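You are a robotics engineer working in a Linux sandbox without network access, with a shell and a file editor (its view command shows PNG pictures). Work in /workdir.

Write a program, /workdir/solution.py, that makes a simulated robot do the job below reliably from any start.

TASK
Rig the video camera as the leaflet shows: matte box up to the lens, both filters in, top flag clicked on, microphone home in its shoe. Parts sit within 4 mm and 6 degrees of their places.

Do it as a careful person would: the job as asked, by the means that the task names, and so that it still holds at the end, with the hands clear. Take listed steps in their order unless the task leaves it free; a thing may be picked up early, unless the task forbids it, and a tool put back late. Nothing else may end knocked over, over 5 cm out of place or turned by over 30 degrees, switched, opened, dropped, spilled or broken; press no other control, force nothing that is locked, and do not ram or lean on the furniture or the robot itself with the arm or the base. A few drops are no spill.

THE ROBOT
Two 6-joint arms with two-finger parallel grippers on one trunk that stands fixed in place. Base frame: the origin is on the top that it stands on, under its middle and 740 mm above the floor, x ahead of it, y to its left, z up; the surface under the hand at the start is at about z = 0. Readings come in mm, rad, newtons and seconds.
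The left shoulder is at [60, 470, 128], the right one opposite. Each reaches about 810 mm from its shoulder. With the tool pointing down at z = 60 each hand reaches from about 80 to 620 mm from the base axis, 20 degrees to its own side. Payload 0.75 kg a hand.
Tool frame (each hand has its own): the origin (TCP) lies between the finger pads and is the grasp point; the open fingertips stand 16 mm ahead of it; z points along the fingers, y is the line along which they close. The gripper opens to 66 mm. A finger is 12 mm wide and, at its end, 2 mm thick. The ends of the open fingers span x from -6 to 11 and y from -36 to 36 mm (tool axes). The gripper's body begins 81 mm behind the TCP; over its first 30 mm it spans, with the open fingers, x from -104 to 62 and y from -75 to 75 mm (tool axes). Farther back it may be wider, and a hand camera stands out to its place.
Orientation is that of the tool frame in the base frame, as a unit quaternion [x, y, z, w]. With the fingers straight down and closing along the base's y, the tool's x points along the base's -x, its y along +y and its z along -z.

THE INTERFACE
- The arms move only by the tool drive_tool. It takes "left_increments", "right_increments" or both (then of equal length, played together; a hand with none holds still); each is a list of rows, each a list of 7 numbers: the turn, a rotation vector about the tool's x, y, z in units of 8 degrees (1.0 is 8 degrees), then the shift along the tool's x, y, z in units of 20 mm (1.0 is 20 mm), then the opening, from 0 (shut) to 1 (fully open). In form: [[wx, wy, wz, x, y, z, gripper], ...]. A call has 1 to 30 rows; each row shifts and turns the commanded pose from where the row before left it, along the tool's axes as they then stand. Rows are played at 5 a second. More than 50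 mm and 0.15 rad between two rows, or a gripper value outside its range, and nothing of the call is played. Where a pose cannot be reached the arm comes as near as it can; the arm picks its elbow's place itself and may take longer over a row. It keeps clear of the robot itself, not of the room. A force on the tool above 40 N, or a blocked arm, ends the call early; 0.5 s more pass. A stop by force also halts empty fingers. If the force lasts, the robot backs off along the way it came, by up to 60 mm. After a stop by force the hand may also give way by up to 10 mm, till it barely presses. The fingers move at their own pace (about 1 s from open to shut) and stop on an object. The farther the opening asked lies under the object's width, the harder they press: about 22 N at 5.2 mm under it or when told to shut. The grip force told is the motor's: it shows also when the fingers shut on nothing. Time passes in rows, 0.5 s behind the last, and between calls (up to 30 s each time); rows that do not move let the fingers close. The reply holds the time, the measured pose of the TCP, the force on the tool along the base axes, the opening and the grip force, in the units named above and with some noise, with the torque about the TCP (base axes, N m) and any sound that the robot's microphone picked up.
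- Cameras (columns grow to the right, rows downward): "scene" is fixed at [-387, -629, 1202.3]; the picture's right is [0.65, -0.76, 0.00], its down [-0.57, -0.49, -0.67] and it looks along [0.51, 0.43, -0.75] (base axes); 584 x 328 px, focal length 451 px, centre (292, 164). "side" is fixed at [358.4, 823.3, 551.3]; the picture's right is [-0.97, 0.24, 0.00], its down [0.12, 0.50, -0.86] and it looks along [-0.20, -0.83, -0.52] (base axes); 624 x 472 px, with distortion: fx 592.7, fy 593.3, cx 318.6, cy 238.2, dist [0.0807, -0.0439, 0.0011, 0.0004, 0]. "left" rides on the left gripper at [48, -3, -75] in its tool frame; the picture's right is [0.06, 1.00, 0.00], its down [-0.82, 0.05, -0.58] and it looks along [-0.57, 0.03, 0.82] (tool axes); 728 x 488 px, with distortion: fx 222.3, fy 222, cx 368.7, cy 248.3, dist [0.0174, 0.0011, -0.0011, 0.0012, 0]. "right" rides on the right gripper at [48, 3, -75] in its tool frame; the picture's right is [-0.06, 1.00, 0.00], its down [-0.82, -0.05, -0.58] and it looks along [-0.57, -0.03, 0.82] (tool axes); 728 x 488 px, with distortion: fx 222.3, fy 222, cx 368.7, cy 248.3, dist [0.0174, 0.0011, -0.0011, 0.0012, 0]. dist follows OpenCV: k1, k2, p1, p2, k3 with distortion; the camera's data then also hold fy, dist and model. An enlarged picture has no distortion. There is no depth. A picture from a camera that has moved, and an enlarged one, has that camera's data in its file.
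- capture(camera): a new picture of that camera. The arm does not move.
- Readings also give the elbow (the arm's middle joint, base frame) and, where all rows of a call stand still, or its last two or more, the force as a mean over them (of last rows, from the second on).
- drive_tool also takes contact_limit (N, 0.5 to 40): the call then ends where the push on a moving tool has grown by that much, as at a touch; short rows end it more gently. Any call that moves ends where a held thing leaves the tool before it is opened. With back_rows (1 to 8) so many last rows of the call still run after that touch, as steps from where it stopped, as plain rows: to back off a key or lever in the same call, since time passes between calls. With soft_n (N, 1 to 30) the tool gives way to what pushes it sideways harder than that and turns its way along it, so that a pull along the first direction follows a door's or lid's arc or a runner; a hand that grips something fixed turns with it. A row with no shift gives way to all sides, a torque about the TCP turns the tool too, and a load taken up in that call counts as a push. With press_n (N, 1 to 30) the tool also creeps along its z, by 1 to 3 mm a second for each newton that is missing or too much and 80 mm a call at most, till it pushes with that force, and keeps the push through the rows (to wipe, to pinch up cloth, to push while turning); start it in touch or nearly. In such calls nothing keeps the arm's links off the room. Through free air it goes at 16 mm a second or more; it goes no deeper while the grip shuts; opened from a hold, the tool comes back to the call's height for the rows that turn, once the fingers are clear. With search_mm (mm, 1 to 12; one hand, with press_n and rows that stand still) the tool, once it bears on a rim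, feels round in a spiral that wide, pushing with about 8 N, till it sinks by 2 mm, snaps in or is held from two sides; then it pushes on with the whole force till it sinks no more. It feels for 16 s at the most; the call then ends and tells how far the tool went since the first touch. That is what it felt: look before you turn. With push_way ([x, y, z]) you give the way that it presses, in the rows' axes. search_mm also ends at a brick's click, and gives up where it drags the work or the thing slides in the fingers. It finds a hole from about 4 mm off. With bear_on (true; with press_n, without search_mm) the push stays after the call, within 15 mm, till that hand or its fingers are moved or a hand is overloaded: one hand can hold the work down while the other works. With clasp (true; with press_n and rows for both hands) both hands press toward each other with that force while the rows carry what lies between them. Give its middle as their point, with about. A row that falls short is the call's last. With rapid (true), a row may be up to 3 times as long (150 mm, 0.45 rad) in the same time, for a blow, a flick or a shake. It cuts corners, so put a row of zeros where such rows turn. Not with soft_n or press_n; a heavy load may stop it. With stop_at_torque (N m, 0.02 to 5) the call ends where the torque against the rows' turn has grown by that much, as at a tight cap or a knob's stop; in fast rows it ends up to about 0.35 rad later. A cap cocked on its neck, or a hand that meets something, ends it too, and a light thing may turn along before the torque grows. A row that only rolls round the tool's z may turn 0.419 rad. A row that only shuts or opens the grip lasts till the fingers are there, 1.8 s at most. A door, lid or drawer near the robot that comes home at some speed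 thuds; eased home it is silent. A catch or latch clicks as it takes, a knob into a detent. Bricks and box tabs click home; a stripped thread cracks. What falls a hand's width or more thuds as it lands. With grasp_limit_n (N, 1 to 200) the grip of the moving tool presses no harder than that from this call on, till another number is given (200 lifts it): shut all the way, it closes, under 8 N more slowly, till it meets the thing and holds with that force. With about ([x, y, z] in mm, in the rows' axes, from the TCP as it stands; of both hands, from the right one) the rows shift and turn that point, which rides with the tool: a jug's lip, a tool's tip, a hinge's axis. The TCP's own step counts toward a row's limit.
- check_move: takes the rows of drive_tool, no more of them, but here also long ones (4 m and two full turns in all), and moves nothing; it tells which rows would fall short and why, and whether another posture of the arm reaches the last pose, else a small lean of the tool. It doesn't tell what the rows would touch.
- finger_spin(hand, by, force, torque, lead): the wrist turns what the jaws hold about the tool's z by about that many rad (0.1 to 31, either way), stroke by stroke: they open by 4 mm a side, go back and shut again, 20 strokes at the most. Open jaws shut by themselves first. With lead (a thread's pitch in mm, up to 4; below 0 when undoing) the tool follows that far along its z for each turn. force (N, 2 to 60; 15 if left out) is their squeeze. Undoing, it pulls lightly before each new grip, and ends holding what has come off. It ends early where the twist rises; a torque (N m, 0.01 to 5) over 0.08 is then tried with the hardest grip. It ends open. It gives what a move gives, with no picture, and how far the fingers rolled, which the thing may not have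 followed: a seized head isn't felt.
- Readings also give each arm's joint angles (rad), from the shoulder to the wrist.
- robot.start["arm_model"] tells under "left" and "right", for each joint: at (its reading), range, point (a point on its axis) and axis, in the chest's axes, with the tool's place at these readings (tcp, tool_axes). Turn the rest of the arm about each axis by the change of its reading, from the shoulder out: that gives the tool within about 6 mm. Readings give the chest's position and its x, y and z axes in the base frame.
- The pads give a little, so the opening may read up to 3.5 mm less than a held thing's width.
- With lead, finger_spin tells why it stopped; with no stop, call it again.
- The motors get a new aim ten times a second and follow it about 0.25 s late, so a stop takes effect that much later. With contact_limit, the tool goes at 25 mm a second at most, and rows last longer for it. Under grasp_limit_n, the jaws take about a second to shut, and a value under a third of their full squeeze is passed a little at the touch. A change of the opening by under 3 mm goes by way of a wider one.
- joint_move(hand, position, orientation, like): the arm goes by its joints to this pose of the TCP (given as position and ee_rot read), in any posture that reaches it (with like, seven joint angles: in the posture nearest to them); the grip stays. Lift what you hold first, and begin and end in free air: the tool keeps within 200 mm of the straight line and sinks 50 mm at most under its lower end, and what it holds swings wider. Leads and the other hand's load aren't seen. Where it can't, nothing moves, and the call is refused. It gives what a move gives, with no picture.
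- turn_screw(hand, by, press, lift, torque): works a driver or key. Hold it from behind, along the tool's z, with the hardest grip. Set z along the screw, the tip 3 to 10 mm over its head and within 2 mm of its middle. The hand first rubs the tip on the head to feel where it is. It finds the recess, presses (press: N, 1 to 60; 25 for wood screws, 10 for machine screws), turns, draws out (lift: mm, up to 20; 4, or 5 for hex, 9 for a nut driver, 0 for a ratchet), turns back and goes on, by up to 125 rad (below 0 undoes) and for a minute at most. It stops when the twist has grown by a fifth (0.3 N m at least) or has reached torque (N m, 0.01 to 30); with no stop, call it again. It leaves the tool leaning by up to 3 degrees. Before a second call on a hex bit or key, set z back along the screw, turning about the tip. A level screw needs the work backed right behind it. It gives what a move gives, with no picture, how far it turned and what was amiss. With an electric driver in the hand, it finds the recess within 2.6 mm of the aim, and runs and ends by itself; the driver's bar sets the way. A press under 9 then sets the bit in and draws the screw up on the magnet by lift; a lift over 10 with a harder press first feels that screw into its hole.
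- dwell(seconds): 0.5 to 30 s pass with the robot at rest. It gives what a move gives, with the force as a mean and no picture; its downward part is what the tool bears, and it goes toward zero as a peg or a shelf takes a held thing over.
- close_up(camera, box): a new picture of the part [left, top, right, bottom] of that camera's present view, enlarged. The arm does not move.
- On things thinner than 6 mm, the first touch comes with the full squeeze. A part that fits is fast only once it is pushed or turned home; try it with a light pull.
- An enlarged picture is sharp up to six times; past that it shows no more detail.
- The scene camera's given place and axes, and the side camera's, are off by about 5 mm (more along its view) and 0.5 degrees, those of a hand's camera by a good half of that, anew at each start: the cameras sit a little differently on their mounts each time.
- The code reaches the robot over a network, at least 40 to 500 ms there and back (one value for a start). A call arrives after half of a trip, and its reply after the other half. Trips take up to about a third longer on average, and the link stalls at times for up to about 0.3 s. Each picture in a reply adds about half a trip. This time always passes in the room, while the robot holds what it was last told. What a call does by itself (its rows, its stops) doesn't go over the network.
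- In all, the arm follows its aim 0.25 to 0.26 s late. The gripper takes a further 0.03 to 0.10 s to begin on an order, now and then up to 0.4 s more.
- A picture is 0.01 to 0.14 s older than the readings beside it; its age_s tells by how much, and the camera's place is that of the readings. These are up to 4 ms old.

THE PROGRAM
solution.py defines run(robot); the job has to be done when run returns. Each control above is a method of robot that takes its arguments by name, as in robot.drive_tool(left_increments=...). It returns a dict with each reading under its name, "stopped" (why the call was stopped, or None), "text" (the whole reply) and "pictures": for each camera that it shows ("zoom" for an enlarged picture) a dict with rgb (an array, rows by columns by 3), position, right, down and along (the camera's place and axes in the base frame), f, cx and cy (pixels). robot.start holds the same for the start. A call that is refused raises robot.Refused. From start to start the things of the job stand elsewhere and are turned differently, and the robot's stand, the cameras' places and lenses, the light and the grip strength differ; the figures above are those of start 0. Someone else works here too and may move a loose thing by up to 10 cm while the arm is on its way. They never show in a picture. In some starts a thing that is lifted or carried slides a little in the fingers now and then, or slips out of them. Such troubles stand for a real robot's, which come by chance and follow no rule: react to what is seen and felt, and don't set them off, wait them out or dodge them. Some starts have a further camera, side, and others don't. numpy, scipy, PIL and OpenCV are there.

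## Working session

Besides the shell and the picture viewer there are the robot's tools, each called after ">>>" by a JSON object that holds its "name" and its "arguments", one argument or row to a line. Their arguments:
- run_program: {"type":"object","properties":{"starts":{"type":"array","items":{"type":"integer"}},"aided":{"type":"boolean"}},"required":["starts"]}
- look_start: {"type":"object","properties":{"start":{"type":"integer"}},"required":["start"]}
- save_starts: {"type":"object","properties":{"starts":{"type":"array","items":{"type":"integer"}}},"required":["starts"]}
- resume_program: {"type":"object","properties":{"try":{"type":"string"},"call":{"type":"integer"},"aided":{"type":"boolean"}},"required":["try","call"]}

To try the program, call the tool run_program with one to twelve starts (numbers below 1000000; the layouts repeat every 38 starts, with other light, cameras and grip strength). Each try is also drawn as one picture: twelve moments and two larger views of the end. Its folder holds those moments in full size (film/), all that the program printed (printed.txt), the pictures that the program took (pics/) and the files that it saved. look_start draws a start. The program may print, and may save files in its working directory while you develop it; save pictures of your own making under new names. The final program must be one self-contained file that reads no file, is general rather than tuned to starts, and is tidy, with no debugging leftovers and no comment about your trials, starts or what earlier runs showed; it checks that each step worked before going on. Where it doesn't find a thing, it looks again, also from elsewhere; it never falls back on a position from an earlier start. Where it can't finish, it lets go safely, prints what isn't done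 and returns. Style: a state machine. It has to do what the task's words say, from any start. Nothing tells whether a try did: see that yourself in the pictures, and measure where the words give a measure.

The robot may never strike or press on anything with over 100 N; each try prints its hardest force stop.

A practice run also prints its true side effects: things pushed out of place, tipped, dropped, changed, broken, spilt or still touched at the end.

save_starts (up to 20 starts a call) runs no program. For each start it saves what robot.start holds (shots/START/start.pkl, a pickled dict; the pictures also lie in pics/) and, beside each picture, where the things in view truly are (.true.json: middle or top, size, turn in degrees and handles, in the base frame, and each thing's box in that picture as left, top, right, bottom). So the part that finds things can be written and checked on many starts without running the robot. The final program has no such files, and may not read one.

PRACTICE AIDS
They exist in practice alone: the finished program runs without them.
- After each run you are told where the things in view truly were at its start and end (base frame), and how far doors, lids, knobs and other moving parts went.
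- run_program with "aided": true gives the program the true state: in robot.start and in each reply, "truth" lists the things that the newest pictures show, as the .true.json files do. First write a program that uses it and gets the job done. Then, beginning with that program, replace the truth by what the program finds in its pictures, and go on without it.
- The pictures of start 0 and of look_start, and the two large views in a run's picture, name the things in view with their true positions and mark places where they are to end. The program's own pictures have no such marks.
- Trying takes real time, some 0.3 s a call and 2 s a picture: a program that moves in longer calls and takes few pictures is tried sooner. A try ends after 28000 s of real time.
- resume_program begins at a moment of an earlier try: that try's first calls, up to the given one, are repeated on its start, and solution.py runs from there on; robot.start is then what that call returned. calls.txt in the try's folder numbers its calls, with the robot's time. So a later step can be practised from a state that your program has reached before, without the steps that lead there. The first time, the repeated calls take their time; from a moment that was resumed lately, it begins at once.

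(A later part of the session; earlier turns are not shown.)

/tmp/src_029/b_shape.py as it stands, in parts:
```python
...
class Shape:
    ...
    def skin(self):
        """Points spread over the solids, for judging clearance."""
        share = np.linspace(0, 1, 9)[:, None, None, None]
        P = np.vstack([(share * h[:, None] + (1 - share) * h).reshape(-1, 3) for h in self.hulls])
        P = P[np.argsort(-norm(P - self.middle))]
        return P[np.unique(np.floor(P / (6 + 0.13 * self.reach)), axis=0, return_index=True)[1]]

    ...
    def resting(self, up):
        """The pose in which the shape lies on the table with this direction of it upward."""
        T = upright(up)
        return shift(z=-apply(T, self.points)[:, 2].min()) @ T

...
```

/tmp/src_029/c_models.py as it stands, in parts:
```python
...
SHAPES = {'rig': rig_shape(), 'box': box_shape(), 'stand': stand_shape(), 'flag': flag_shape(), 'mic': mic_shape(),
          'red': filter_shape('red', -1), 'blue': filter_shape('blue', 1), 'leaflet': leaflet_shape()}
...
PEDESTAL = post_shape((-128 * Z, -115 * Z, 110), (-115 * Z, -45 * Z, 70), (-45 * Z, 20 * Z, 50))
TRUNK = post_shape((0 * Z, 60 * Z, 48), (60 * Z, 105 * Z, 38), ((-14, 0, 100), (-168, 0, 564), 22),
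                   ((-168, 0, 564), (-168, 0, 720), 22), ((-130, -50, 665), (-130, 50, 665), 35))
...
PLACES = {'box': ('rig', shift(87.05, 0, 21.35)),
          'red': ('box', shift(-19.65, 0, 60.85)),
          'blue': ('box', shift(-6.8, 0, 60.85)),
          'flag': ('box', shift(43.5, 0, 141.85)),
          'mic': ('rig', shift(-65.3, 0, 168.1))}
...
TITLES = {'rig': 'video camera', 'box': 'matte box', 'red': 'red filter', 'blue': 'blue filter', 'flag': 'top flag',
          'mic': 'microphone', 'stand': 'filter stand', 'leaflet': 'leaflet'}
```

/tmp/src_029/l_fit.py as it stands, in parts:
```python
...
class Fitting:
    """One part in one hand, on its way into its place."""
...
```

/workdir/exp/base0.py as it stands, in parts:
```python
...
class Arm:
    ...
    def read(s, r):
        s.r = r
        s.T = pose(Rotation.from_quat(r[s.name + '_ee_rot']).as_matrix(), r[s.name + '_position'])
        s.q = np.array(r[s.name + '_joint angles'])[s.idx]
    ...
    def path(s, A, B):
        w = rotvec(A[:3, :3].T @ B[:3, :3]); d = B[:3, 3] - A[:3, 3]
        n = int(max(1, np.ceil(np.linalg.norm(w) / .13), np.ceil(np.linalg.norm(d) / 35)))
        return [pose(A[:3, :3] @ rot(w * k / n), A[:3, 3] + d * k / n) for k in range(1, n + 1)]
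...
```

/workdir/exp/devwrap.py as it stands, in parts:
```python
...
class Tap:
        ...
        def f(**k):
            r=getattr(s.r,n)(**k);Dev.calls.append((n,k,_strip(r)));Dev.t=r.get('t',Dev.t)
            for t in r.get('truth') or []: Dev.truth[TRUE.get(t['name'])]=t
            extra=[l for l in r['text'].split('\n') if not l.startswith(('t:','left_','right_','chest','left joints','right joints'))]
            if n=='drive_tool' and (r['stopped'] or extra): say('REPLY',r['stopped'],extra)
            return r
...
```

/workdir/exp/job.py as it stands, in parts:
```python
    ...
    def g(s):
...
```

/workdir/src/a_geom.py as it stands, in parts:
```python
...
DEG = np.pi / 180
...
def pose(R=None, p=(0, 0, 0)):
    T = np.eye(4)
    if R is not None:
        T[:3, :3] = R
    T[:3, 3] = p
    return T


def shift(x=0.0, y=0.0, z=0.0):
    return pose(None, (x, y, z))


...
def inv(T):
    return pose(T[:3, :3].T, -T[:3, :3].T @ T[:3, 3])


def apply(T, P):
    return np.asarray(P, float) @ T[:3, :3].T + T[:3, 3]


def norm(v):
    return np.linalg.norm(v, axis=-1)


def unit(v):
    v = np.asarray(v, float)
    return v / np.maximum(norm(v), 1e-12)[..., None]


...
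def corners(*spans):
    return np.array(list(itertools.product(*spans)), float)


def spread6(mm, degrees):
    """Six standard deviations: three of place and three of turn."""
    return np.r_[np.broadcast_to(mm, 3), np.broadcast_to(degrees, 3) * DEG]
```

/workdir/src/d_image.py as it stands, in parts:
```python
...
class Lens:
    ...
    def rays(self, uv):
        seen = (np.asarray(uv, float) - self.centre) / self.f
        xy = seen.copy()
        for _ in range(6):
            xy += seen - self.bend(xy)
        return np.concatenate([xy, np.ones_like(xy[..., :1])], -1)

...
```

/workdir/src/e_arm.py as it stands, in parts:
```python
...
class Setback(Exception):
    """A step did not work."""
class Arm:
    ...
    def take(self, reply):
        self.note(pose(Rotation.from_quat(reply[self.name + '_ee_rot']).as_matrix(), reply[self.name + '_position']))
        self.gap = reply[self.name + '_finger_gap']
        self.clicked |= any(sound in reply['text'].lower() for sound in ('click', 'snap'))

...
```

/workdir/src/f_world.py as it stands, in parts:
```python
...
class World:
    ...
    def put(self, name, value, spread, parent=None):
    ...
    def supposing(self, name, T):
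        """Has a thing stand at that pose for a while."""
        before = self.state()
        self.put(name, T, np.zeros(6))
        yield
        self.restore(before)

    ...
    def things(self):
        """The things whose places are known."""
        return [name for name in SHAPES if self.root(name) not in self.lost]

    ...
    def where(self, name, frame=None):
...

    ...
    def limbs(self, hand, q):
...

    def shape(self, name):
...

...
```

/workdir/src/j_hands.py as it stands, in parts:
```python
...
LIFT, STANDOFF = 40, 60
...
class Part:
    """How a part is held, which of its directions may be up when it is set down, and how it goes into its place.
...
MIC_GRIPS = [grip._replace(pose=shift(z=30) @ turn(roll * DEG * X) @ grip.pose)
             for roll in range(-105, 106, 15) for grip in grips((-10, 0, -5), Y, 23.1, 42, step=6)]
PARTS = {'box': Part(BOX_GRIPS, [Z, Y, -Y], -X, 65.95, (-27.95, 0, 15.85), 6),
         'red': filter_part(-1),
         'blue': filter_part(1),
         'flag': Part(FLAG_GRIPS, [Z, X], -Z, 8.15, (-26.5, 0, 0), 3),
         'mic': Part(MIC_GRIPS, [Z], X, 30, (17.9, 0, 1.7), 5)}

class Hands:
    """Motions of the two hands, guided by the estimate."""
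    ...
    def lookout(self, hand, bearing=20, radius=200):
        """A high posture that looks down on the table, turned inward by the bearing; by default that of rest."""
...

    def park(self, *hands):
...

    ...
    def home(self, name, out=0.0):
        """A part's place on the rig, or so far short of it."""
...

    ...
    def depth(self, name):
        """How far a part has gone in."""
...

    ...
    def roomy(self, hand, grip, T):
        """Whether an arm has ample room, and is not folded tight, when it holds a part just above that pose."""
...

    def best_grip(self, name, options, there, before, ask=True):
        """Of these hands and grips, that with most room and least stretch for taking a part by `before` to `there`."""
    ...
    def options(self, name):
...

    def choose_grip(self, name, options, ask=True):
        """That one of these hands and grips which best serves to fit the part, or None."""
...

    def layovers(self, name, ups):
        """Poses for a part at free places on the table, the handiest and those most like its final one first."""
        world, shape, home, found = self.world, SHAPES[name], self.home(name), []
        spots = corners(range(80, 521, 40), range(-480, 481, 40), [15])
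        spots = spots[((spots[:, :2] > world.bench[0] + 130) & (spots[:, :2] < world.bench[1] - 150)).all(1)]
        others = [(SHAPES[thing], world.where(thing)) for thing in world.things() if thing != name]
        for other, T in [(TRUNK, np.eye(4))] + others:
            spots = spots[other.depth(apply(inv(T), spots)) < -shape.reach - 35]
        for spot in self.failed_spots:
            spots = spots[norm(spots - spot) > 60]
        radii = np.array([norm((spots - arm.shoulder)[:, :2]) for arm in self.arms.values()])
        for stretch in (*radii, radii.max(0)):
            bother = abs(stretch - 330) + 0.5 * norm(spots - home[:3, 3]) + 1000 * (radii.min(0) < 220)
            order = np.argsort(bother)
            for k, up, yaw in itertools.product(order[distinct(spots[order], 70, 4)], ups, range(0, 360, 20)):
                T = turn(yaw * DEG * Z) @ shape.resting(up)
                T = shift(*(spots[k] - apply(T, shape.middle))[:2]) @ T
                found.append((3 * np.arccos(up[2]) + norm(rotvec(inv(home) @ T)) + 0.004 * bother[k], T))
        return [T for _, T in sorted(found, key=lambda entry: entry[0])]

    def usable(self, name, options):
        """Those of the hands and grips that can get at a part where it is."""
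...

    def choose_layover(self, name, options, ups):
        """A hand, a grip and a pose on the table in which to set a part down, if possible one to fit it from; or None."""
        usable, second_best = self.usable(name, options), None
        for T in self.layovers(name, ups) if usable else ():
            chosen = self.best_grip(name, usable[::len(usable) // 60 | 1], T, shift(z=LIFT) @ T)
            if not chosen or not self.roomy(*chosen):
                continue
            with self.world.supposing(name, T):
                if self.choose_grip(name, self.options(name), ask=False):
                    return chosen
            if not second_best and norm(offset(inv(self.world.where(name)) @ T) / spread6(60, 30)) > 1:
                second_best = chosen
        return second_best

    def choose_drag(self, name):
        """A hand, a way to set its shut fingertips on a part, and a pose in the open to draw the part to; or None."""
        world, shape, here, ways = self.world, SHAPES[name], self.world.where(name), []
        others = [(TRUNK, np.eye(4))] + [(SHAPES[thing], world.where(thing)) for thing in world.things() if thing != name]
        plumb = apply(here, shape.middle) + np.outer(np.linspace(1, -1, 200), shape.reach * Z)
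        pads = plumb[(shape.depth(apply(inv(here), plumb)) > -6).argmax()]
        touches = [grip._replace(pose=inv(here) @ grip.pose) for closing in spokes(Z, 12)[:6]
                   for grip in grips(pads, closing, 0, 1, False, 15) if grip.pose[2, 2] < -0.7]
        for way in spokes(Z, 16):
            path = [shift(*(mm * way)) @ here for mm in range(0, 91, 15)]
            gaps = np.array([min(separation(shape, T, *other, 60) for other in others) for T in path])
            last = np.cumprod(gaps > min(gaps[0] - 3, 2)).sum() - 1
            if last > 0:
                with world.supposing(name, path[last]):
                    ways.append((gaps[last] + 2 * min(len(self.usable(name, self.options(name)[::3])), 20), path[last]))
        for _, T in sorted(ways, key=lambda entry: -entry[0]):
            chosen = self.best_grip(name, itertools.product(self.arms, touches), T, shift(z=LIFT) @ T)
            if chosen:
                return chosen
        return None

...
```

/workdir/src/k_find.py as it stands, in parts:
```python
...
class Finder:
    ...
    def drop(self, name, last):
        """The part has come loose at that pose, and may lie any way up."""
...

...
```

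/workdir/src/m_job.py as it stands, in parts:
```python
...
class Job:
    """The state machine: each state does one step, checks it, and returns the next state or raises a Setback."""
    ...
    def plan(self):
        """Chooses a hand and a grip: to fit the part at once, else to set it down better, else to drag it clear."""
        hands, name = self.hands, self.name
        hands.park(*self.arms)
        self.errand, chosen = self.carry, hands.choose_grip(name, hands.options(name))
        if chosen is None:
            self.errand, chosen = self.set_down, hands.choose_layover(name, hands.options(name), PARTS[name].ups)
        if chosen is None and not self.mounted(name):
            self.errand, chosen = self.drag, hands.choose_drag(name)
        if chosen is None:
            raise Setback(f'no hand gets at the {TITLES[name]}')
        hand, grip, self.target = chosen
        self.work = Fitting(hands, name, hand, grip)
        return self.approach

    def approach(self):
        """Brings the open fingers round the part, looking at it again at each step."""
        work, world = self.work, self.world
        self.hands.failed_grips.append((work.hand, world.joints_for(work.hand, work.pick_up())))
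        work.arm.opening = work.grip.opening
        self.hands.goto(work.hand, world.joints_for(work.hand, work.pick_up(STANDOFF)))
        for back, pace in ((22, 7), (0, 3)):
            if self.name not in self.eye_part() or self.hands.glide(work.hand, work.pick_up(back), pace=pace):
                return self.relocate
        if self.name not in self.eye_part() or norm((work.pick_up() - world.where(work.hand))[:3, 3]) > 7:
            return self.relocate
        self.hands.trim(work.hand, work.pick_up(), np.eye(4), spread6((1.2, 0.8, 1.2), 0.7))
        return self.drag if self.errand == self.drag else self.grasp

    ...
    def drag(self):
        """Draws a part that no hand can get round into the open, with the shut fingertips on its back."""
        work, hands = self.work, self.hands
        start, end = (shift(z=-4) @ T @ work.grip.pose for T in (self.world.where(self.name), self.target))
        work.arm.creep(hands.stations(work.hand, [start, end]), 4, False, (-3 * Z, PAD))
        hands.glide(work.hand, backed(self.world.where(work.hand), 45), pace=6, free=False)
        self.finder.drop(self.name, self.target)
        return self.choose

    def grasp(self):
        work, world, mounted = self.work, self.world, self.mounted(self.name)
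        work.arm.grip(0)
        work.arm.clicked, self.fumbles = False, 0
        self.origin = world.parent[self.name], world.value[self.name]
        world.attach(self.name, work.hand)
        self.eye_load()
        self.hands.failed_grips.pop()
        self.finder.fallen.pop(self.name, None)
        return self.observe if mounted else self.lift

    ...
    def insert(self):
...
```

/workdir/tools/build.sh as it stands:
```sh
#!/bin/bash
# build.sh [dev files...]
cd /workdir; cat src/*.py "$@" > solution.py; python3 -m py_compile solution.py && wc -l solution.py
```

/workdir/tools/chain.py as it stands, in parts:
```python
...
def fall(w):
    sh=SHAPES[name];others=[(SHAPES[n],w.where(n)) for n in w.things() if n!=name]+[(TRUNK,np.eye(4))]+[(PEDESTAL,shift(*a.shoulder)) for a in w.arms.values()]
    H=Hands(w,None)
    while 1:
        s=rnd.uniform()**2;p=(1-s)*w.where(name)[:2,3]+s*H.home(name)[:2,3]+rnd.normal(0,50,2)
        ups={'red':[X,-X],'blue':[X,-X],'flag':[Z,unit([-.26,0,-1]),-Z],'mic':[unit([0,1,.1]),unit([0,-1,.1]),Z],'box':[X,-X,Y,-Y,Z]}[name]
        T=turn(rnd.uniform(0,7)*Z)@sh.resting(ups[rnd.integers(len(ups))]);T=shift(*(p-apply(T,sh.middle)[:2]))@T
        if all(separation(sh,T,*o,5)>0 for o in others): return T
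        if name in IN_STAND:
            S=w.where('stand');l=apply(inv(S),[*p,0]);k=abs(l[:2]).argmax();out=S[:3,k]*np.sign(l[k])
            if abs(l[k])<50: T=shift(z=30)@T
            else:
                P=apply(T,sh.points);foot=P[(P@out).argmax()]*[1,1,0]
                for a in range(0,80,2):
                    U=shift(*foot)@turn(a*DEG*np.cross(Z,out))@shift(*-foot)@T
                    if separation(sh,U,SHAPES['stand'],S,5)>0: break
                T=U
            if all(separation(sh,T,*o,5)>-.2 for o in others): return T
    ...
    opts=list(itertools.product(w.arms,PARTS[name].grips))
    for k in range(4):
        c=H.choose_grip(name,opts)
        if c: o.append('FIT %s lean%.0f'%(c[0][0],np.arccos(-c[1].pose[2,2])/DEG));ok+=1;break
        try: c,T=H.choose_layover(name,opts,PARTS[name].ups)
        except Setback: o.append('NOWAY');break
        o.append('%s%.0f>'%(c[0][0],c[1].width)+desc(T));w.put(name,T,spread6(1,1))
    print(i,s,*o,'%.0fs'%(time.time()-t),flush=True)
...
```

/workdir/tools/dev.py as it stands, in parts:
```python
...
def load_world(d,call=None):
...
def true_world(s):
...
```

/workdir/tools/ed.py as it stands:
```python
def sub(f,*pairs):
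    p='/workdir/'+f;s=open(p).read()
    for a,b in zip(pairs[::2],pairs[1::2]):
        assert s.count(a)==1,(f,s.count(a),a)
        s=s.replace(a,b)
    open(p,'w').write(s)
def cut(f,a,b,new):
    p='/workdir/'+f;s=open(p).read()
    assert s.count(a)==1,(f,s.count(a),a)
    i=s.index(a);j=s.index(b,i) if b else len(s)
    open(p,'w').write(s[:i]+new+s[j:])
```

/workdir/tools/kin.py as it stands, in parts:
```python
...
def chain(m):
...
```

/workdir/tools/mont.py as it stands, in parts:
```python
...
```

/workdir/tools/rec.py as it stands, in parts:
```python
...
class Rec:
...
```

View /workdir/view/a.png

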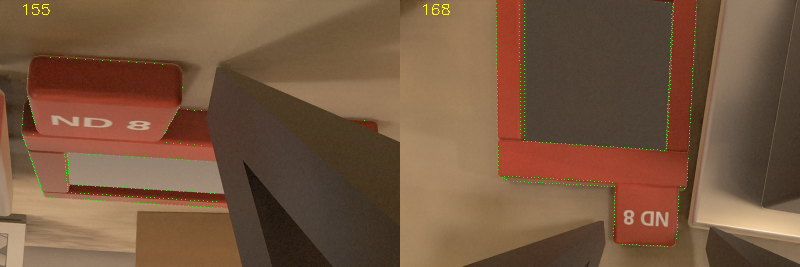

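```bash
cd /workdir; python3 - <<'E'
import sys;sys.path.insert(0,'/workdir/tools')
from rec import *
def parts(w,h):
    a=w.arms[h];T=w.where(h);sh=w.shape(h);out=[]
    for nm,(s,B) in zip(('ped','upper','fore'),w.limbs(h,a.q)):
        if nm=='fore': continue
        P=apply(inv(B)@T,sh.skin);d=-s.depth(P);k=d.argmin();out.append((nm,round(d[k],1),sh.skin[k].round(),P[k].round()))
    return out
w=load_world('034_start1',517);print(parts(w,'left'))
w=load_world('032_start54',183);R=Rec('032_start54')
for c in (184,186,196,207): w.arms['left'].take(R.calls[c-1][2]);print(c,w.arms['left'].q,parts(w,'left'))
# smallest own clearances among reached postures in good runs
for d in sorted(glob.glob('runs/02[79]_*')):
    R=Rec(d[5:]);w=load_world(d[5:]);m=[]
    for c,st,_ in R.states:
        if st=='grasp':
            w=load_world(d[5:],c)
            for h in w.arms: p=parts(w,h);m.append((min(p[0][1],p[1][1]),c,h,round(w.arms[h].q[2],2),p))
    m.sort(key=lambda x:x[0])
    if m[0][0]<45: print(d,m[0])
E
```

```text
[('ped', np.float64(36.8), array([ -30.,  -75., -118.]), array([95., 46., -8.])), ('upper', np.float64(55.5), array([ -30.,  -75., -118.]), array([-94., -45., -21.]))]
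184 [-0.67 -0.27  2.88  1.36  1.   -2.43] [('ped', np.float64(25.6), array([  25.,   75., -118.]), array([ 96.,   7., -20.])), ('upper', np.float64(45.6), array([  22.,   38., -212.]), array([-65.,  71.,  31.]))]
186 [-0.66 -0.11  2.88  1.52  0.97 -2.61] [('ped', np.float64(27.6), array([ 66.,  16., -96.]), array([135., -42., -88.])), ('upper', np.float64(42.8), array([  -4.,   38., -225.]), array([-68.,  64.,  53.]))]
196 [ 0.27  0.24  2.1  -0.22  1.42 -0.25] [('ped', np.float64(109.5), array([ 26.,  61., -42.]), array([211.,  73., -47.])), ('upper', np.float64(158.6), array([ 66.,  16., -86.]), array([-207.,  -20.,  111.]))]
207 [ 0.3   0.38  2.   -0.26  1.6   2.93] [('ped', np.float64(111.6), array([ -0., -24.,  15.]), array([ 222.,   33., -108.])), ('upper', np.float64(115.3), array([-114.,  -26., -115.]), array([-163.,  -15.,  183.]))]
runs/027_start100 (np.float64(31.5), 255, 'right', np.float64(2.64), [('ped', np.float64(31.5), array([ 13., -41.,  -8.]), array([ 97., 107., -98.])), ('upper', np.float64(59.3), array([ 26., -69., -42.]), array([-81., -74., -74.]))])
runs/027_start107 (np.float64(35.3), 265, 'right', np.float64(2.68), [('ped', np.float64(35.3), array([ 13., -41.,  -8.]), array([  98.,  111., -100.])), ('upper', np.float64(57.5), array([ 66., -16., -86.]), array([ -32., -103.,  -42.]))])
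runs/027_start109 (np.float64(18.1), 237, 'right', np.float64(2.67), [('ped', np.float64(18.1), array([ 13., -28.,  -8.]), array([ 94.,  93., -97.])), ('upper', np.float64(49.6), array([ 66., -16., -86.]), array([-47., -86., -26.]))])
runs/027_start79 (np.float64(16.2), 274, 'right', np.float64(2.71), [('ped', np.float64(16.2), array([11., 25.,  0.]), array([ -16.,  126., -106.])), ('upper', np.float64(31.2), array([ 66.,  16., -86.]), array([  1., -79., -28.]))])
runs/027_start92 (np.float64(25.5), 324, 'left', np.float64(2.66), [('ped', np.float64(25.5), array([ 10., -27.,   8.]), array([  59., -122.,  -95.])), ('upper', np.float64(46.5), array([ 66., -16., -86.]), array([-61.,  74., -15.]))])
runs/027_start97 (np.float64(33.5), 298, 'right', np.float64(2.68), [('ped', np.float64(33.5), array([ 66.,  16., -86.]), array([ 92.,  48., -20.])), ('upper', np.float64(51.6), array([ 66.,  16., -86.]), array([-89., -46., -35.]))])
runs/029_start117 (np.float64(42.5), 256, 'right', np.float64(2.61), [('ped', np.float64(42.5), array([ 13., -41.,  -8.]), array([  67.,  137., -102.])), ('upper', np.float64(69.1), array([ 25., -75., -84.]), array([ -59., -101.,  -30.]))])
runs/029_start122 (np.float64(36.9), 350, 'right', np.float64(2.52), [('ped', np.float64(36.9), array([ 13., -41.,  -8.]), array([107., 108., -98.])), ('upper', np.float64(88.4), array([ 66., -16., -86.]), array([ -70., -117.,    4.]))])
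runs/029_start145 (np.float64(35.9), 259, 'right', np.float64(2.65), [('ped', np.float64(35.9), array([ 13., -41.,  -8.]), array([ 98., 112., -99.])), ('upper', np.float64(64.7), array([ 66., -16., -86.]), array([ -38., -108.,  -33.]))])
```

```bash
cd /workdir; PYTHONPATH=tools python3 - <<'E'
from ed import *
cut('src/m_job.py','        self.errand, chosen = self.carry','    def approach(','''        ways = [(self.carry, lambda: hands.choose_grip(name, hands.options(name))),
                (self.set_down, lambda: hands.choose_layover(name, hands.options(name), PARTS[name].ups))]
        if self.world.parent[name] is None:
            wedged = name in self.finder.fallen and len(hands.failed_grips) == 2
            ways.insert(0 if wedged else 2, (self.drag, lambda: hands.choose_drag(name)))
        for errand, choose in ways:
            chosen = choose()
            if chosen:
                self.errand, self.work, self.target = errand, Fitting(hands, name, *chosen[:2]), chosen[2]
                return self.approach
        raise Setback(f'no hand gets at the {TITLES[name]}')

''')
sub('src/m_job.py','self.hands.failed_grips.pop()','self.hands.failed_grips.clear()','''        self.finder.drop(self.name, self.target)
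''','''        hands.failed_grips.clear()
        self.finder.drop(self.name, self.target)
''')
sub('src/j_hands.py',"Part(MIC_GRIPS, [Z],","Part(MIC_GRIPS, [Z, unit([0, 7, 1]), unit([0, -7, 1])],",
'''            last = np.cumprod(gaps''','''            middles = np.array([apply(T, shape.middle)[:2] for T in path])
            gaps = np.c_[gaps, middles - world.bench[0] - 100, world.bench[1] - middles - 100].min(1)
            last = np.cumprod(gaps''',
'''        others = [(TRUNK, np.eye(4))] + [(SHAPES[thing], world.where(thing)) for thing in world.things() if thing != name]
''','''        others = self.neighbours(name)
''','''        others = [(SHAPES[thing], world.where(thing)) for thing in world.things() if thing != name]
        for other, T in [(TRUNK, np.eye(4))] + others:
''','''        for other, T in self.neighbours(name):
''','''    def layovers(''','''    def neighbours(self, name):
        """All else that stands on the table: shapes and poses."""
        return [(TRUNK, np.eye(4)), *((PEDESTAL, shift(*arm.shoulder)) for arm in self.arms.values()),
                *((SHAPES[thing], self.world.where(thing)) for thing in self.world.things() if thing != name)]

    def layovers(''')
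E
cat > /tmp/t.py <<'E'
import sys;sys.path.insert(0,'/workdir/tools')
from rec import *
def desc(name,T):
    u=T[2,:3];k=abs(u).argmax();m=apply(T,SHAPES[name].middle)
    return '%s%s%.0f(%.0f,%.0f,%.0f)'%('+-'[int(u[k]<0)],'XYZ'[k],np.arccos(min(abs(u[k]),1))/DEG,*m)
for d,c,name in (('034_start1',528,'mic'),('034_start1',614,'mic'),('034_start1',672,'mic'),('034_start16',175,'red'),('034_start16',130,'red'),('034_start3',297,'blue')):
    w=load_world(d,c);H=Hands(w,None)
    t=time.time();o=H.options(name);T=w.where(name);L=H.choose_layover(name,o,PARTS[name].ups);c=H.choose_drag(name)
    print(d,desc(name,T),H.choose_grip(name,o) is not None,len(H.usable(name,o)),L and desc(name,L[2]),c and desc(name,c[2]),round(time.time()-t))
E
python3 /tmp/t.py
```

```text
034_start1 +Y8(285,545,13) False 82 +Z0(360,360,22) +Y8(285,455,13) 18
034_start1 +Y7(192,428,13) False 54 +Y8(320,280,13) +Y7(256,364,13) 23
034_start1 +Y34(0,312,17) False 73 +Y8(320,280,13) +Y34(83,277,17) 24
034_start16 +X0(112,236,4) False 10 None +X0(29,271,4) 5
034_start16 +Y0(156,212,37) False 31 None +Y0(73,247,37) 6
034_start3 +X0(344,-311,4) False 0 None +X0(309,-394,4) 6
```

```bash
cd /workdir; cat >> /tmp/t.py <<'E'
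for c in (130,175):
    w=load_world('034_start16',c);H=Hands(w,None);o=H.options('red');U=H.usable('red',o);C=collections.Counter()
    print(w.bench,collections.Counter((h,g.width) for h,g in U))
    for T in H.layovers('red',PARTS['red'].ups):
        ch=H.best_grip('red',U,T,shift(z=LIFT)@T)
        C[desc('red',T)[3:].rsplit(',',1)[0],bool(ch),bool(ch and H.roomy(*ch))]+=1
    print(C)
E
sed -i "s/^for d,c,name in (.*/for d,c,name in ():/" /tmp/t.py; python3 /tmp/t.py
```

```text
[[-243.24 -522.24]
 [ 516.76  657.76]] Counter({('left', 8): 31})
Counter({('(360,-360', False, False): 162, ('(280,-360', False, False): 162})
[[-243.24 -522.24]
 [ 516.76  657.76]] Counter({('left', 26): 10})
Counter({('(360,-360', False, False): 162, ('(280,-360', False, False): 162})
```

```bash
cd /workdir; PYTHONPATH=tools python3 - <<'E'
from ed import *
cut('src/j_hands.py','        spots = corners(range(80, 521','            order = np.argsort(bother)','''        spots = corners(range(80, 521, 20), range(-520, 521, 20), [15])
        spots = spots[((spots[:, :2] > world.bench[0] + 130) & (spots[:, :2] < world.bench[1] - 140)).all(1)]
        for spot in self.failed_spots:
            spots = spots[norm(spots - spot) > 60]
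        gaps = np.min([-other.depth(apply(inv(T), spots)) for other, T in self.neighbours(name)], 0) - shape.reach
        spots, gaps = spots[gaps > 12], gaps[gaps > 12]
        radii = np.array([norm((spots - arm.shoulder)[:, :2]) for arm in self.arms.values()])
        cramp = 10 * np.maximum(35 - gaps, 0) + 10 * np.maximum(240 - radii.min(0), 0)
        for stretch in (*radii, radii.max(0)):
            bother = abs(stretch - 330) + 3 * np.maximum(stretch - 560, 0) + 0.5 * norm(spots - home[:3, 3]) + cramp
''')
E
python3 /tmp/t.py; sed -n '40,50p' tools/chain.py
```

```text
[[-243.24 -522.24]
 [ 516.76  657.76]] Counter({('left', 8): 31})
Counter({('(200,-280', False, False): 162, ('(80,-260', False, False): 108, ('(260,-320', False, False): 108, ('(360,-340', False, False): 54, ('(280,-340', False, False): 54, ('(360,500', False, False): 54, ('(280,500', False, False): 54, ('(340,-320', False, False): 54})
[[-243.24 -522.24]
 [ 516.76  657.76]] Counter({('left', 26): 10})
Counter({('(200,-280', False, False): 159, ('(260,-320', False, False): 108, ('(80,-260', False, False): 102, ('(360,-340', False, False): 54, ('(280,-340', False, False): 54, ('(340,-320', False, False): 54, ('(360,500', False, False): 33, ('(280,500', False, False): 25, ('(280,500', True, False): 18, ('(360,500', True, True): 11, ('(280,500', True, True): 11, ('(360,500', True, False): 10, ('(80,-260', True, False): 4, ('(200,-280', True, True): 3, ('(80,-260', True, True): 2})
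        o.append('%s%.0f>'%(c[0][0],c[1].width)+desc(T));w.put(name,T,spread6(1,1))
    print(i,s,*o,'%.0fs'%(time.time()-t),flush=True)
print(ok)
```

```bash
cd /workdir; PYTHONPATH=tools python3 - <<'E'
from ed import *
sub('tools/chain.py','''        try: c,T=H.choose_layover(name,opts,PARTS[name].ups)
        except Setback: o.append('NOWAY');break
''','''        c=H.choose_layover(name,opts,PARTS[name].ups) or H.choose_drag(name)
        if not c: o.append('NOWAY');break
        T=c[2]
''','range(4)','range(6)')
E
(for n in red flag; do timeout 270 python3 tools/chain.py $n 5 22 > /tmp/c_$n.txt 2>&1; done) & (for n in mic box; do timeout 270 python3 tools/chain.py $n 5 22 > /tmp/c_$n.txt 2>&1; done); wait; for n in red flag mic box; do echo $n $(wc -l < /tmp/c_$n.txt); grep -E ">.*>|NOWAY|Error|^[0-9]+$" /tmp/c_$n.txt; done
```

```text
red 23
1 15 +X(329,234,34) l0>+X(265,170,34) l26>+Z(180,260,53) FIT l lean48 6s
2 30 +X(377,142,34) l0>+X(343,59,34) l26>+Z(380,340,53) FIT l lean40 5s
3 27 -X(319,133,34) l0>-X(229,133,34) l26>-X(380,380,4) FIT l lean60 9s
11 33 +X(487,280,34) l0>+X(475,308,34) l26>+Z(160,160,53) FIT l lean36 5s
12 1 -X(511,189,26) l0>-X(545,105,26) l0>-X(511,22,26) r0>-X(476,-61,26) r26>-X(300,-160,4) FIT l lean40 15s
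16 18 +X(313,60,22) l0>+X(396,95,22) l26>+X(340,280,4) l26>+Z(340,280,53) FIT l lean44 19s
22
flag 1
0 25 -Z(308,-119,8) r0>-Z(244,-182,8) r0>-Z(154,-182,8) r0>-Z(189,-266,8) r0>-Z(252,-329,8) r0>-Z(342,-329,8) r0>-Z(252,-329,8) 197s
mic 23
22
box 23
22
```

```bash
cd /workdir; cat > /tmp/t.py <<'E'
import sys;sys.path.insert(0,'/workdir/tools')
sys.argv=['','flag','5','0'];exec(open('/workdir/tools/chain.py').read())
s=int(rnd.integers(38));w,v=true_world(s);H=Hands(w,v)
for h,a in w.arms.items(): a.q=H.lookout(h)
for n in ('box','red','blue'): w.put(n,PLACES[n][1],spread6(1,1),PLACES[n][0])
T0=fall(w);w.put(name,T0,spread6(1,1));print(T0,w.bench)
U=H.usable(name,H.options(name));print([(h[0],g.width,round(np.arccos(-(g.pose)[2,2])/DEG*np.sign(g.pose[0,2]))) for h,g in U if g.width>30]);C=collections.Counter()
t=time.time()
for T in H.layovers(name,PARTS[name].ups):
    ch=H.best_grip(name,U,T,shift(z=LIFT)@T)
    C[desc(T).rsplit(',',1)[0],bool(ch),bool(ch and H.roomy(*ch))]+=1
print(C,time.time()-t)
E
python3 /tmp/t.py
```

```text
0
[[  -0.93   -0.37    0.    308.15]
 [  -0.37    0.93    0.   -118.8 ]
 [  -0.      0.     -1.     15.9 ]
 [   0.      0.      0.      1.  ]] [[ -52. -520.]
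 [ 708.  660.]]
[('r', 41.8, 180), ('r', 41.8, -156), ('r', 41.8, -156), ('r', 41.8, -160), ('r', 41.8, -160), ('r', 41.8, -164), ('r', 41.8, -164), ('r', 41.8, -168), ('r', 41.8, -168), ('r', 41.8, -172), ('r', 41.8, -172), ('r', 41.8, -176)]
Counter({('+Z(220,-180', False, False): 18, ('+Z(280,-220', False, False): 18, ('+Z(160,-140', False, False): 18, ('+Z(320,-280', False, False): 18, ('+Z(160,100', False, False): 18, ('+Z(340,300', False, False): 18, ('+Z(160,20', False, False): 18, ('+Z(160,0', False, False): 18, ('+Z(360,380', False, False): 18, ('+Z(160,-80', False, False): 18, ('+Z(160,80', False, False): 18, ('+Z(100,-120', False, False): 18, ('+X(220,-180', False, False): 18, ('+X(280,-220', False, False): 18, ('+X(160,-140', False, False): 18, ('+X(320,-280', False, False): 18, ('+X(160,100', False, False): 18, ('+X(340,300', False, False): 18, ('+X(160,20', False, False): 18, ('+X(160,0', False, False): 18, ('+X(360,380', False, False): 18, ('+X(160,-80', False, False): 18, ('+X(160,80', False, False): 18, ('+X(100,-120', False, False): 18}) 18.943391799926758
```

```bash
cd /workdir; sed -i "s/unit(\[-.26,0,-1\]),-Z\]/unit([-.26,0,-1])]/" tools/chain.py; (timeout 400 python3 tools/chain.py flag 5 14 > /tmp/c_flag.txt 2>&1) & timeout 400 python3 tools/chain.py blue 6 30 > /tmp/c_blue.txt 2>&1; wait; for n in flag blue; do echo $n $(wc -l < /tmp/c_$n.txt); grep -E ">.*>|NOWAY|Error|^[0-9]+$" /tmp/c_$n.txt; done
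```

```text
flag 3
0 25 -Z(308,-119,3) r0>-Z(225,-153,3) r0>-Z(135,-153,3) r0>-Z(135,-243,3) r0>-Z(218,-278,3) r0>-Z(282,-341,3) r0>-Z(372,-341,3) 187s
2 7 -Z(225,-182,3) r0>-Z(135,-182,3) r0>-Z(198,-246,3) r0>-Z(262,-310,3) r0>-Z(345,-344,3) r0>-Z(255,-344,3) r0>-Z(345,-344,3) 182s
blue 31
8 33 +X(382,255,4) l0>+X(347,338,4) l26>+Z(160,160,53) FIT l lean28 4s
27 20 +X(241,230,21) l0>+X(151,230,21) l0>+X(61,230,21) l8>+Z(100,140,53) FIT r lean36 11s
30
```

```bash
cd /workdir; python3 /tmp/t.py | cut -c1-700; grep -h "PLAN" runs/0*/log.txt | grep -E "\] -Z[0-9]+\(" | head; python3 -c "
import sys;sys.path.insert(0,'tools')
from dev import *
for u in ([-.26,0,-1],[.26,0,-1]):
    T=SHAPES['flag'].resting(unit(u));print(apply(T,[(-35.5,0,15.9),(-17.5,0,15.9),(35.8,0,1.8)]))"
```

```text
0
[[  -0.9    -0.37    0.23  306.29]
 [  -0.36    0.93    0.09 -119.54]
 [  -0.25    0.     -0.97   10.98]
 [   0.      0.      0.      1.  ]] [[ -52. -520.]
 [ 708.  660.]]
[('r', 41.8, 180), ('r', 41.8, 180), ('r', 41.8, 176), ('r', 41.8, 176), ('r', 41.8, 172), ('r', 41.8, 172), ('r', 41.8, 168), ('r', 41.8, -156), ('r', 41.8, -156), ('r', 41.8, -160), ('r', 41.8, -160), ('r', 41.8, -164), ('r', 41.8, -164), ('r', 41.8, -168), ('r', 41.8, -168), ('r', 41.8, -172), ('r', 41.8, -172), ('r', 41.8, -176), ('r', 41.8, -176)]
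Counter({('+Z(220,-180', False, False): 18, ('+Z(280,-220', False, False): 18, ('+Z(160,-140', False, False): 18, ('+Z(320,-280', False, False): 18, ('+Z(160,100', False, False): 18, ('+Z(340,300', False, False): 18, ('+Z(160,20', False, False): 18, ('+Z(160,0', False, False): 18, ('+Z(360,380', False, False): 18, ('+Z(160,-80', False, False): 18, ('+Z(160,80', False, False): 18, ('+Z(100,-120', False, False): 18, ('+X(220,-180', False, False): 18, ('+X(280,-220', False, False): 18, ('+X(160,-140', False, False): 18, ('+X(320,-280', False, False): 18, ('+X(160,100', False, False): 18, ('+X(340,300', False, False): 18, ('+X(160,20', False, False): 18, ('+X(160,0', False, False): 18, ('+X(360,
[336 708s] PLAN [336] -Z41(419,249,67) 117/49/3 l26 lean26 >-X0(400,360,4)
[438 1029s] PLAN [438] -Z39(437,253,61) 105/51/2 l26 lean16 >-X0(400,360,4)
[41 95s] PLAN [41] -Z2(75,-137,111) 37/178/-1 r3 lean18 >+Y0(360,-360,46)
[157 362s] PLAN [157] -Z28(416,269,43) 11/-0/-1 l26 lean48 >-X0(240,480,4)
[[ 38.36   0.     4.53]
 [ 20.94   0.     0.  ]
 [-34.2    0.     0.23]]
[[ 30.36   0.     0.  ]
 [ 12.94   0.     4.53]
 [-35.1    0.    31.59]]
```

```bash
cd /workdir; PYTHONPATH=tools python3 - <<'E'
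from ed import *
sub('src/j_hands.py','''        usable, second_best = self.usable(name, options), None
        for T in self.layovers(name, ups) if usable else ():
            chosen = self.best_grip(name, usable[::len(usable) // 60 | 1], T, shift(z=LIFT) @ T)
''','''        usable, second_best = self.usable(name, options), None
        for place in self.layovers(name, ups) if usable else ():
            T = shift(z=height) @ place
            chosen = self.best_grip(name, usable[::len(usable) // 60 | 1], T, shift(z=LIFT) @ T)
''','with self.world.supposing(name, T):','with self.world.supposing(name, place):',
'''        return second_best
''','''        return second_best if second_best or height else self.choose_layover(name, options, ups, 13)
''','''    def choose_layover(self, name, options, ups):
        """A hand, a grip and a pose on the table in which to set a part down, if possible one to fit it from; or None."""
''','''    def choose_layover(self, name, options, ups, height=0):
        """A hand, a grip and a pose in which to set a part down, if possible one to fit it from; or None.

        Where the hand cannot come down far enough, the pose is a finger's breadth above the table.
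        """
''')
E
timeout 500 python3 tools/chain.py flag 5 14
```

```text
0 25 -Z(308,-119,3) r42>+X(220,-180,49) FIT r lean64 18s
1 10 +Z(21,-239,8) FIT r lean0 0s
2 7 -Z(225,-182,3) r42>+X(220,-180,49) FIT r lean64 36s
3 30 -Z(198,-354,3) r0>-Z(281,-388,3) r0>-Z(281,-298,3) r42>+X(300,-260,49) FIT r lean64 164s
4 36 -Z(205,-385,3) r42>+X(280,-220,49) FIT r lean68 28s
5 4 -Z(334,-255,3) r42>+X(220,-180,49) FIT r lean64 41s
6 29 -Z(328,-194,3) r42>+X(220,-180,49) FIT r lean64 38s
7 20 +Z(216,-307,8) FIT r lean0 0s
8 22 +Z(181,-128,8) FIT r lean16 0s
```

```bash
cd /workdir; cat > exp/flip.py <<'E'
_plan=Job.plan;_sd=Job.set_down;_UPS=PARTS['flag'].ups;FLIP=[1]
def _plan2(s):
    if s.name=='flag' and FLIP:
        s.hands.park(*s.arms);PARTS['flag'].ups=[unit([1,0,-.5])]
        c=s.hands.choose_layover('flag',s.hands.options('flag'),PARTS['flag'].ups);s.errand,s.work,s.target=s.set_down,Fitting(s.hands,'flag',*c[:2]),c[2]
        return s.approach
    return _plan(s)
def _sd2(s):
    r=_sd(s)
    if s.name=='flag': FLIP.clear();PARTS['flag'].ups=_UPS
    return r
_plan2.__name__='plan';_sd2.__name__='set_down';Job.plan=_plan2;Job.set_down=_sd2
for _k in ('red','blue','mic'): del PARTS[_k]
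E
tools/build.sh exp/devwrap.py exp/job.py exp/flip.py
```

```text
2426 solution.py
```

>>> {"name": "run_program", "arguments": {
  "starts": [4,7,25,36],
  "aided": true
}}

```text
start 4: the program ran to its end; ended at 156 s after 97 calls; force stops 0; side effects: none; picture: runs/035_start4/film.png
truly, at the start (base frame, mm): matte box middle [186.0, -66.0, 75.0], turned 110.0 degrees; red filter middle [443.0, 264.0, 61.0], turned -92.0 degrees; blue filter middle [445.0, 312.0, 61.0], turned -92.0 degrees; orange microphone middle [135.0, 194.0, 22.0], turned -108.0 degrees; top flag middle [348.0, -214.0, 8.0], turned -174.0 degrees; video camera middle [318.0, 70.0, 88.0], turned -90.0 degrees; filter stand middle [444.0, 288.0, 15.0], turned -92.0 degrees; leaflet middle [552.0, -25.0, 133.0], turned -90.0 degrees
truly, at the end (base frame, mm): matte box middle [318.0, -17.0, 97.0], turned -90.0 degrees; red filter middle [443.0, 264.0, 61.0], turned -92.0 degrees; blue filter middle [445.0, 312.0, 61.0], turned -92.0 degrees; orange microphone middle [135.0, 194.0, 22.0], turned -108.0 degrees; top flag middle [348.0, -214.0, 8.0], turned -174.0 degrees; filter stand middle [444.0, 288.0, 15.0], turned -92.0 degrees; video camera middle [318.0, 70.0, 88.0], turned -90.0 degrees
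ine 2374, in run
    try: main(Tap(robot))
         ~~~~^^^^^^^^^^^^
  File "solution.py", line 2317, in run
    Job(robot).run()
    ~~~~~~~~~~~~~~^^
  File "solution.py", line 2024, in run
    state = state()
  File "solution.py", line 2418, in _plan2
    c=s.hands.choose_layover('flag',s.hands.options('flag'),PARTS['flag'].ups);s.errand,s.work,s.target=s.set_down,Fitting(s.hands,'flag',*c[:2]),c[2]
                                                                                                                                           ~^^^^
TypeError: 'NoneType' object is not subscriptable

start 7: the program ran to its end; ended at 229 s after 119 calls; force stops 0; side effects: none; picture: runs/035_start7/film.png
truly, at the start (base frame, mm): matte box middle [80.0, -204.0, 75.0], turned 94.0 degrees; red filter middle [485.0, 213.0, 61.0], turned -72.0 degrees; blue filter middle [470.0, 259.0, 61.0], turned -72.0 degrees; orange microphone middle [254.0, 349.0, 22.0], turned 158.0 degrees; top flag middle [270.0, -274.0, 8.0], turned 28.0 degrees; video camera middle [318.0, 70.0, 88.0], turned -90.0 degrees; filter stand middle [478.0, 236.0, 15.0], turned -72.0 degrees
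truly, at the end (base frame, mm): matte box middle [318.0, -18.0, 97.0], turned -90.0 degrees; red filter middle [485.0, 213.0, 61.0], turned -72.0 degrees; blue filter middle [470.0, 259.0, 61.0], turned -72.0 degrees; orange microphone middle [254.0, 349.0, 22.0], turned 158.0 degrees; top flag middle [270.0, -274.0, 8.0], turned 28.0 degrees; video camera middle [318.0, 70.0, 88.0], turned -90.0 degrees; filter stand middle [478.0, 236.0, 15.0], turned -72.0 degrees
lift: stopped in row 13 (right hand): the held thing left the tool; the commanded pose is now the measured one
  [59] +Z0(85,-205,75) 5/0/-1 r56 lean0 >fit
ine 2374, in run
    try: main(Tap(robot))
         ~~~~^^^^^^^^^^^^
  File "solution.py", line 2317, in run
    Job(robot).run()
    ~~~~~~~~~~~~~~^^
  File "solution.py", line 2024, in run
    state = state()
  File "solution.py", line 2418, in _plan2
    c=s.hands.choose_layover('flag',s.hands.options('flag'),PARTS['flag'].ups);s.errand,s.work,s.target=s.set_down,Fitting(s.hands,'flag',*c[:2]),c[2]
                                                                                                                                           ~^^^^
TypeError: 'NoneType' object is not subscriptable

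start 25: the program ran to its end; ended at 149 s after 91 calls; force stops 0; side effects: none; picture: runs/035_start25/film.png
truly, at the start (base frame, mm): matte box middle [178.0, -156.0, 75.0], turned -15.0 degrees; red filter middle [501.0, 267.0, 61.0], turned -94.0 degrees; blue filter middle [504.0, 314.0, 61.0], turned -94.0 degrees; orange microphone middle [163.0, 233.0, 22.0], turned 21.0 degrees; top flag middle [325.0, -289.0, 8.0], turned -135.0 degrees; video camera middle [318.0, 70.0, 88.0], turned -90.0 degrees; filter stand middle [503.0, 290.0, 15.0], turned -94.0 degrees; leaflet middle [550.0, -33.0, 133.0], turned -82.0 degrees
truly, at the end (base frame, mm): matte box middle [318.0, -17.0, 97.0], turned -90.0 degrees; red filter middle [501.0, 267.0, 61.0], turned -94.0 degrees; blue filter middle [504.0, 314.0, 61.0], turned -94.0 degrees; orange microphone middle [163.0, 233.0, 22.0], turned 21.0 degrees; top flag middle [325.0, -289.0, 8.0], turned -135.0 degrees; video camera middle [318.0, 70.0, 88.0], turned -90.0 degrees; filter stand middle [503.0, 290.0, 15.0], turned -94.0 degrees
ine 2374, in run
    try: main(Tap(robot))
         ~~~~^^^^^^^^^^^^
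  File "solution.py", line 2317, in run
    Job(robot).run()
    ~~~~~~~~~~~~~~^^
  File "solution.py", line 2024, in run
    state = state()
  File "solution.py", line 2418, in _plan2
    c=s.hands.choose_layover('flag',s.hands.options('flag'),PARTS['flag'].ups);s.errand,s.work,s.target=s.set_down,Fitting(s.hands,'flag',*c[:2]),c[2]
                                                                                                                                           ~^^^^
TypeError: 'NoneType' object is not subscriptable

start 36: the program ran to its end; ended at 151 s after 86 calls; force stops 0; side effects: none; picture: runs/035_start36/film.png
truly, at the start (base frame, mm): matte box middle [301.0, -241.0, 75.0], turned -7.0 degrees; red filter middle [343.0, 301.0, 61.0], turned -128.0 degrees; blue filter middle [372.0, 338.0, 61.0], turned -128.0 degrees; orange microphone middle [164.0, 261.0, 22.0], turned -49.0 degrees; top flag middle [203.0, -375.0, 8.0], turned -58.0 degrees; video camera middle [268.0, 20.0, 88.0], turned -90.0 degrees; filter stand middle [357.0, 319.0, 15.0], turned -128.0 degrees; leaflet middle [532.0, -174.0, 133.0], turned -85.0 degrees
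truly, at the end (base frame, mm): matte box middle [268.0, -67.0, 97.0], turned -90.0 degrees; red filter middle [343.0, 301.0, 61.0], turned -128.0 degrees; blue filter middle [372.0, 338.0, 61.0], turned -128.0 degrees; orange microphone middle [164.0, 261.0, 22.0], turned -49.0 degrees; top flag middle [203.0, -375.0, 8.0], turned -58.0 degrees; filter stand middle [357.0, 319.0, 15.0], turned -128.0 degrees; video camera middle [268.0, 20.0, 88.0], turned -90.0 degrees; leaflet middle [532.0, -174.0, 133.0], turned -85.0 degrees
ine 2374, in run
    try: main(Tap(robot))
         ~~~~^^^^^^^^^^^^
  File "solution.py", line 2317, in run
    Job(robot).run()
    ~~~~~~~~~~~~~~^^
  File "solution.py", line 2024, in run
    state = state()
  File "solution.py", line 2418, in _plan2
    c=s.hands.choose_layover('flag',s.hands.options('flag'),PARTS['flag'].ups);s.errand,s.work,s.target=s.set_down,Fitting(s.hands,'flag',*c[:2]),c[2]
                                                                                                                                           ~^^^^
TypeError: 'NoneType' object is not subscriptable
```

```bash
cd /workdir; cat >> exp/flip.py <<'E'
_cl=Hands.choose_layover
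Hands.choose_layover=lambda s,n,o,u,height=0: _cl(s,n,o,u,45 if FLIP and n=='flag' else height)
E
cat > /tmp/t.py <<'E'
import sys;sys.path.insert(0,'/workdir/tools')
from dev import *
w,v=true_world(4);H=Hands(w,v)
for h,a in w.arms.items(): a.q=H.lookout(h)
w.put('box',PLACES['box'][1],spread6(1,1),'rig')
c=H.choose_layover('flag',H.options('flag'),[unit([1,0,-.5])],45);print(c)
E
python3 /tmp/t.py; tools/build.sh exp/devwrap.py exp/job.py exp/flip.py
```

```text
('right', Grip(pose=array([[  0.56,   0.  ,  -0.83, -18.51],
       [  0.  ,  -1.  ,   0.  ,   0.  ],
       [ -0.83,   0.  ,  -0.56,  17.11],
       [  0.  ,   0.  ,   0.  ,   1.  ]]), width=41.8, opening=58, fits=True), array([[  -0.22,    0.87,   -0.45,  223.59],
       [   0.39,    0.5 ,    0.77, -186.22],
       [   0.89,    0.  ,   -0.45,   83.86],
       [   0.  ,    0.  ,    0.  ,    1.  ]]))
2428 solution.py
```

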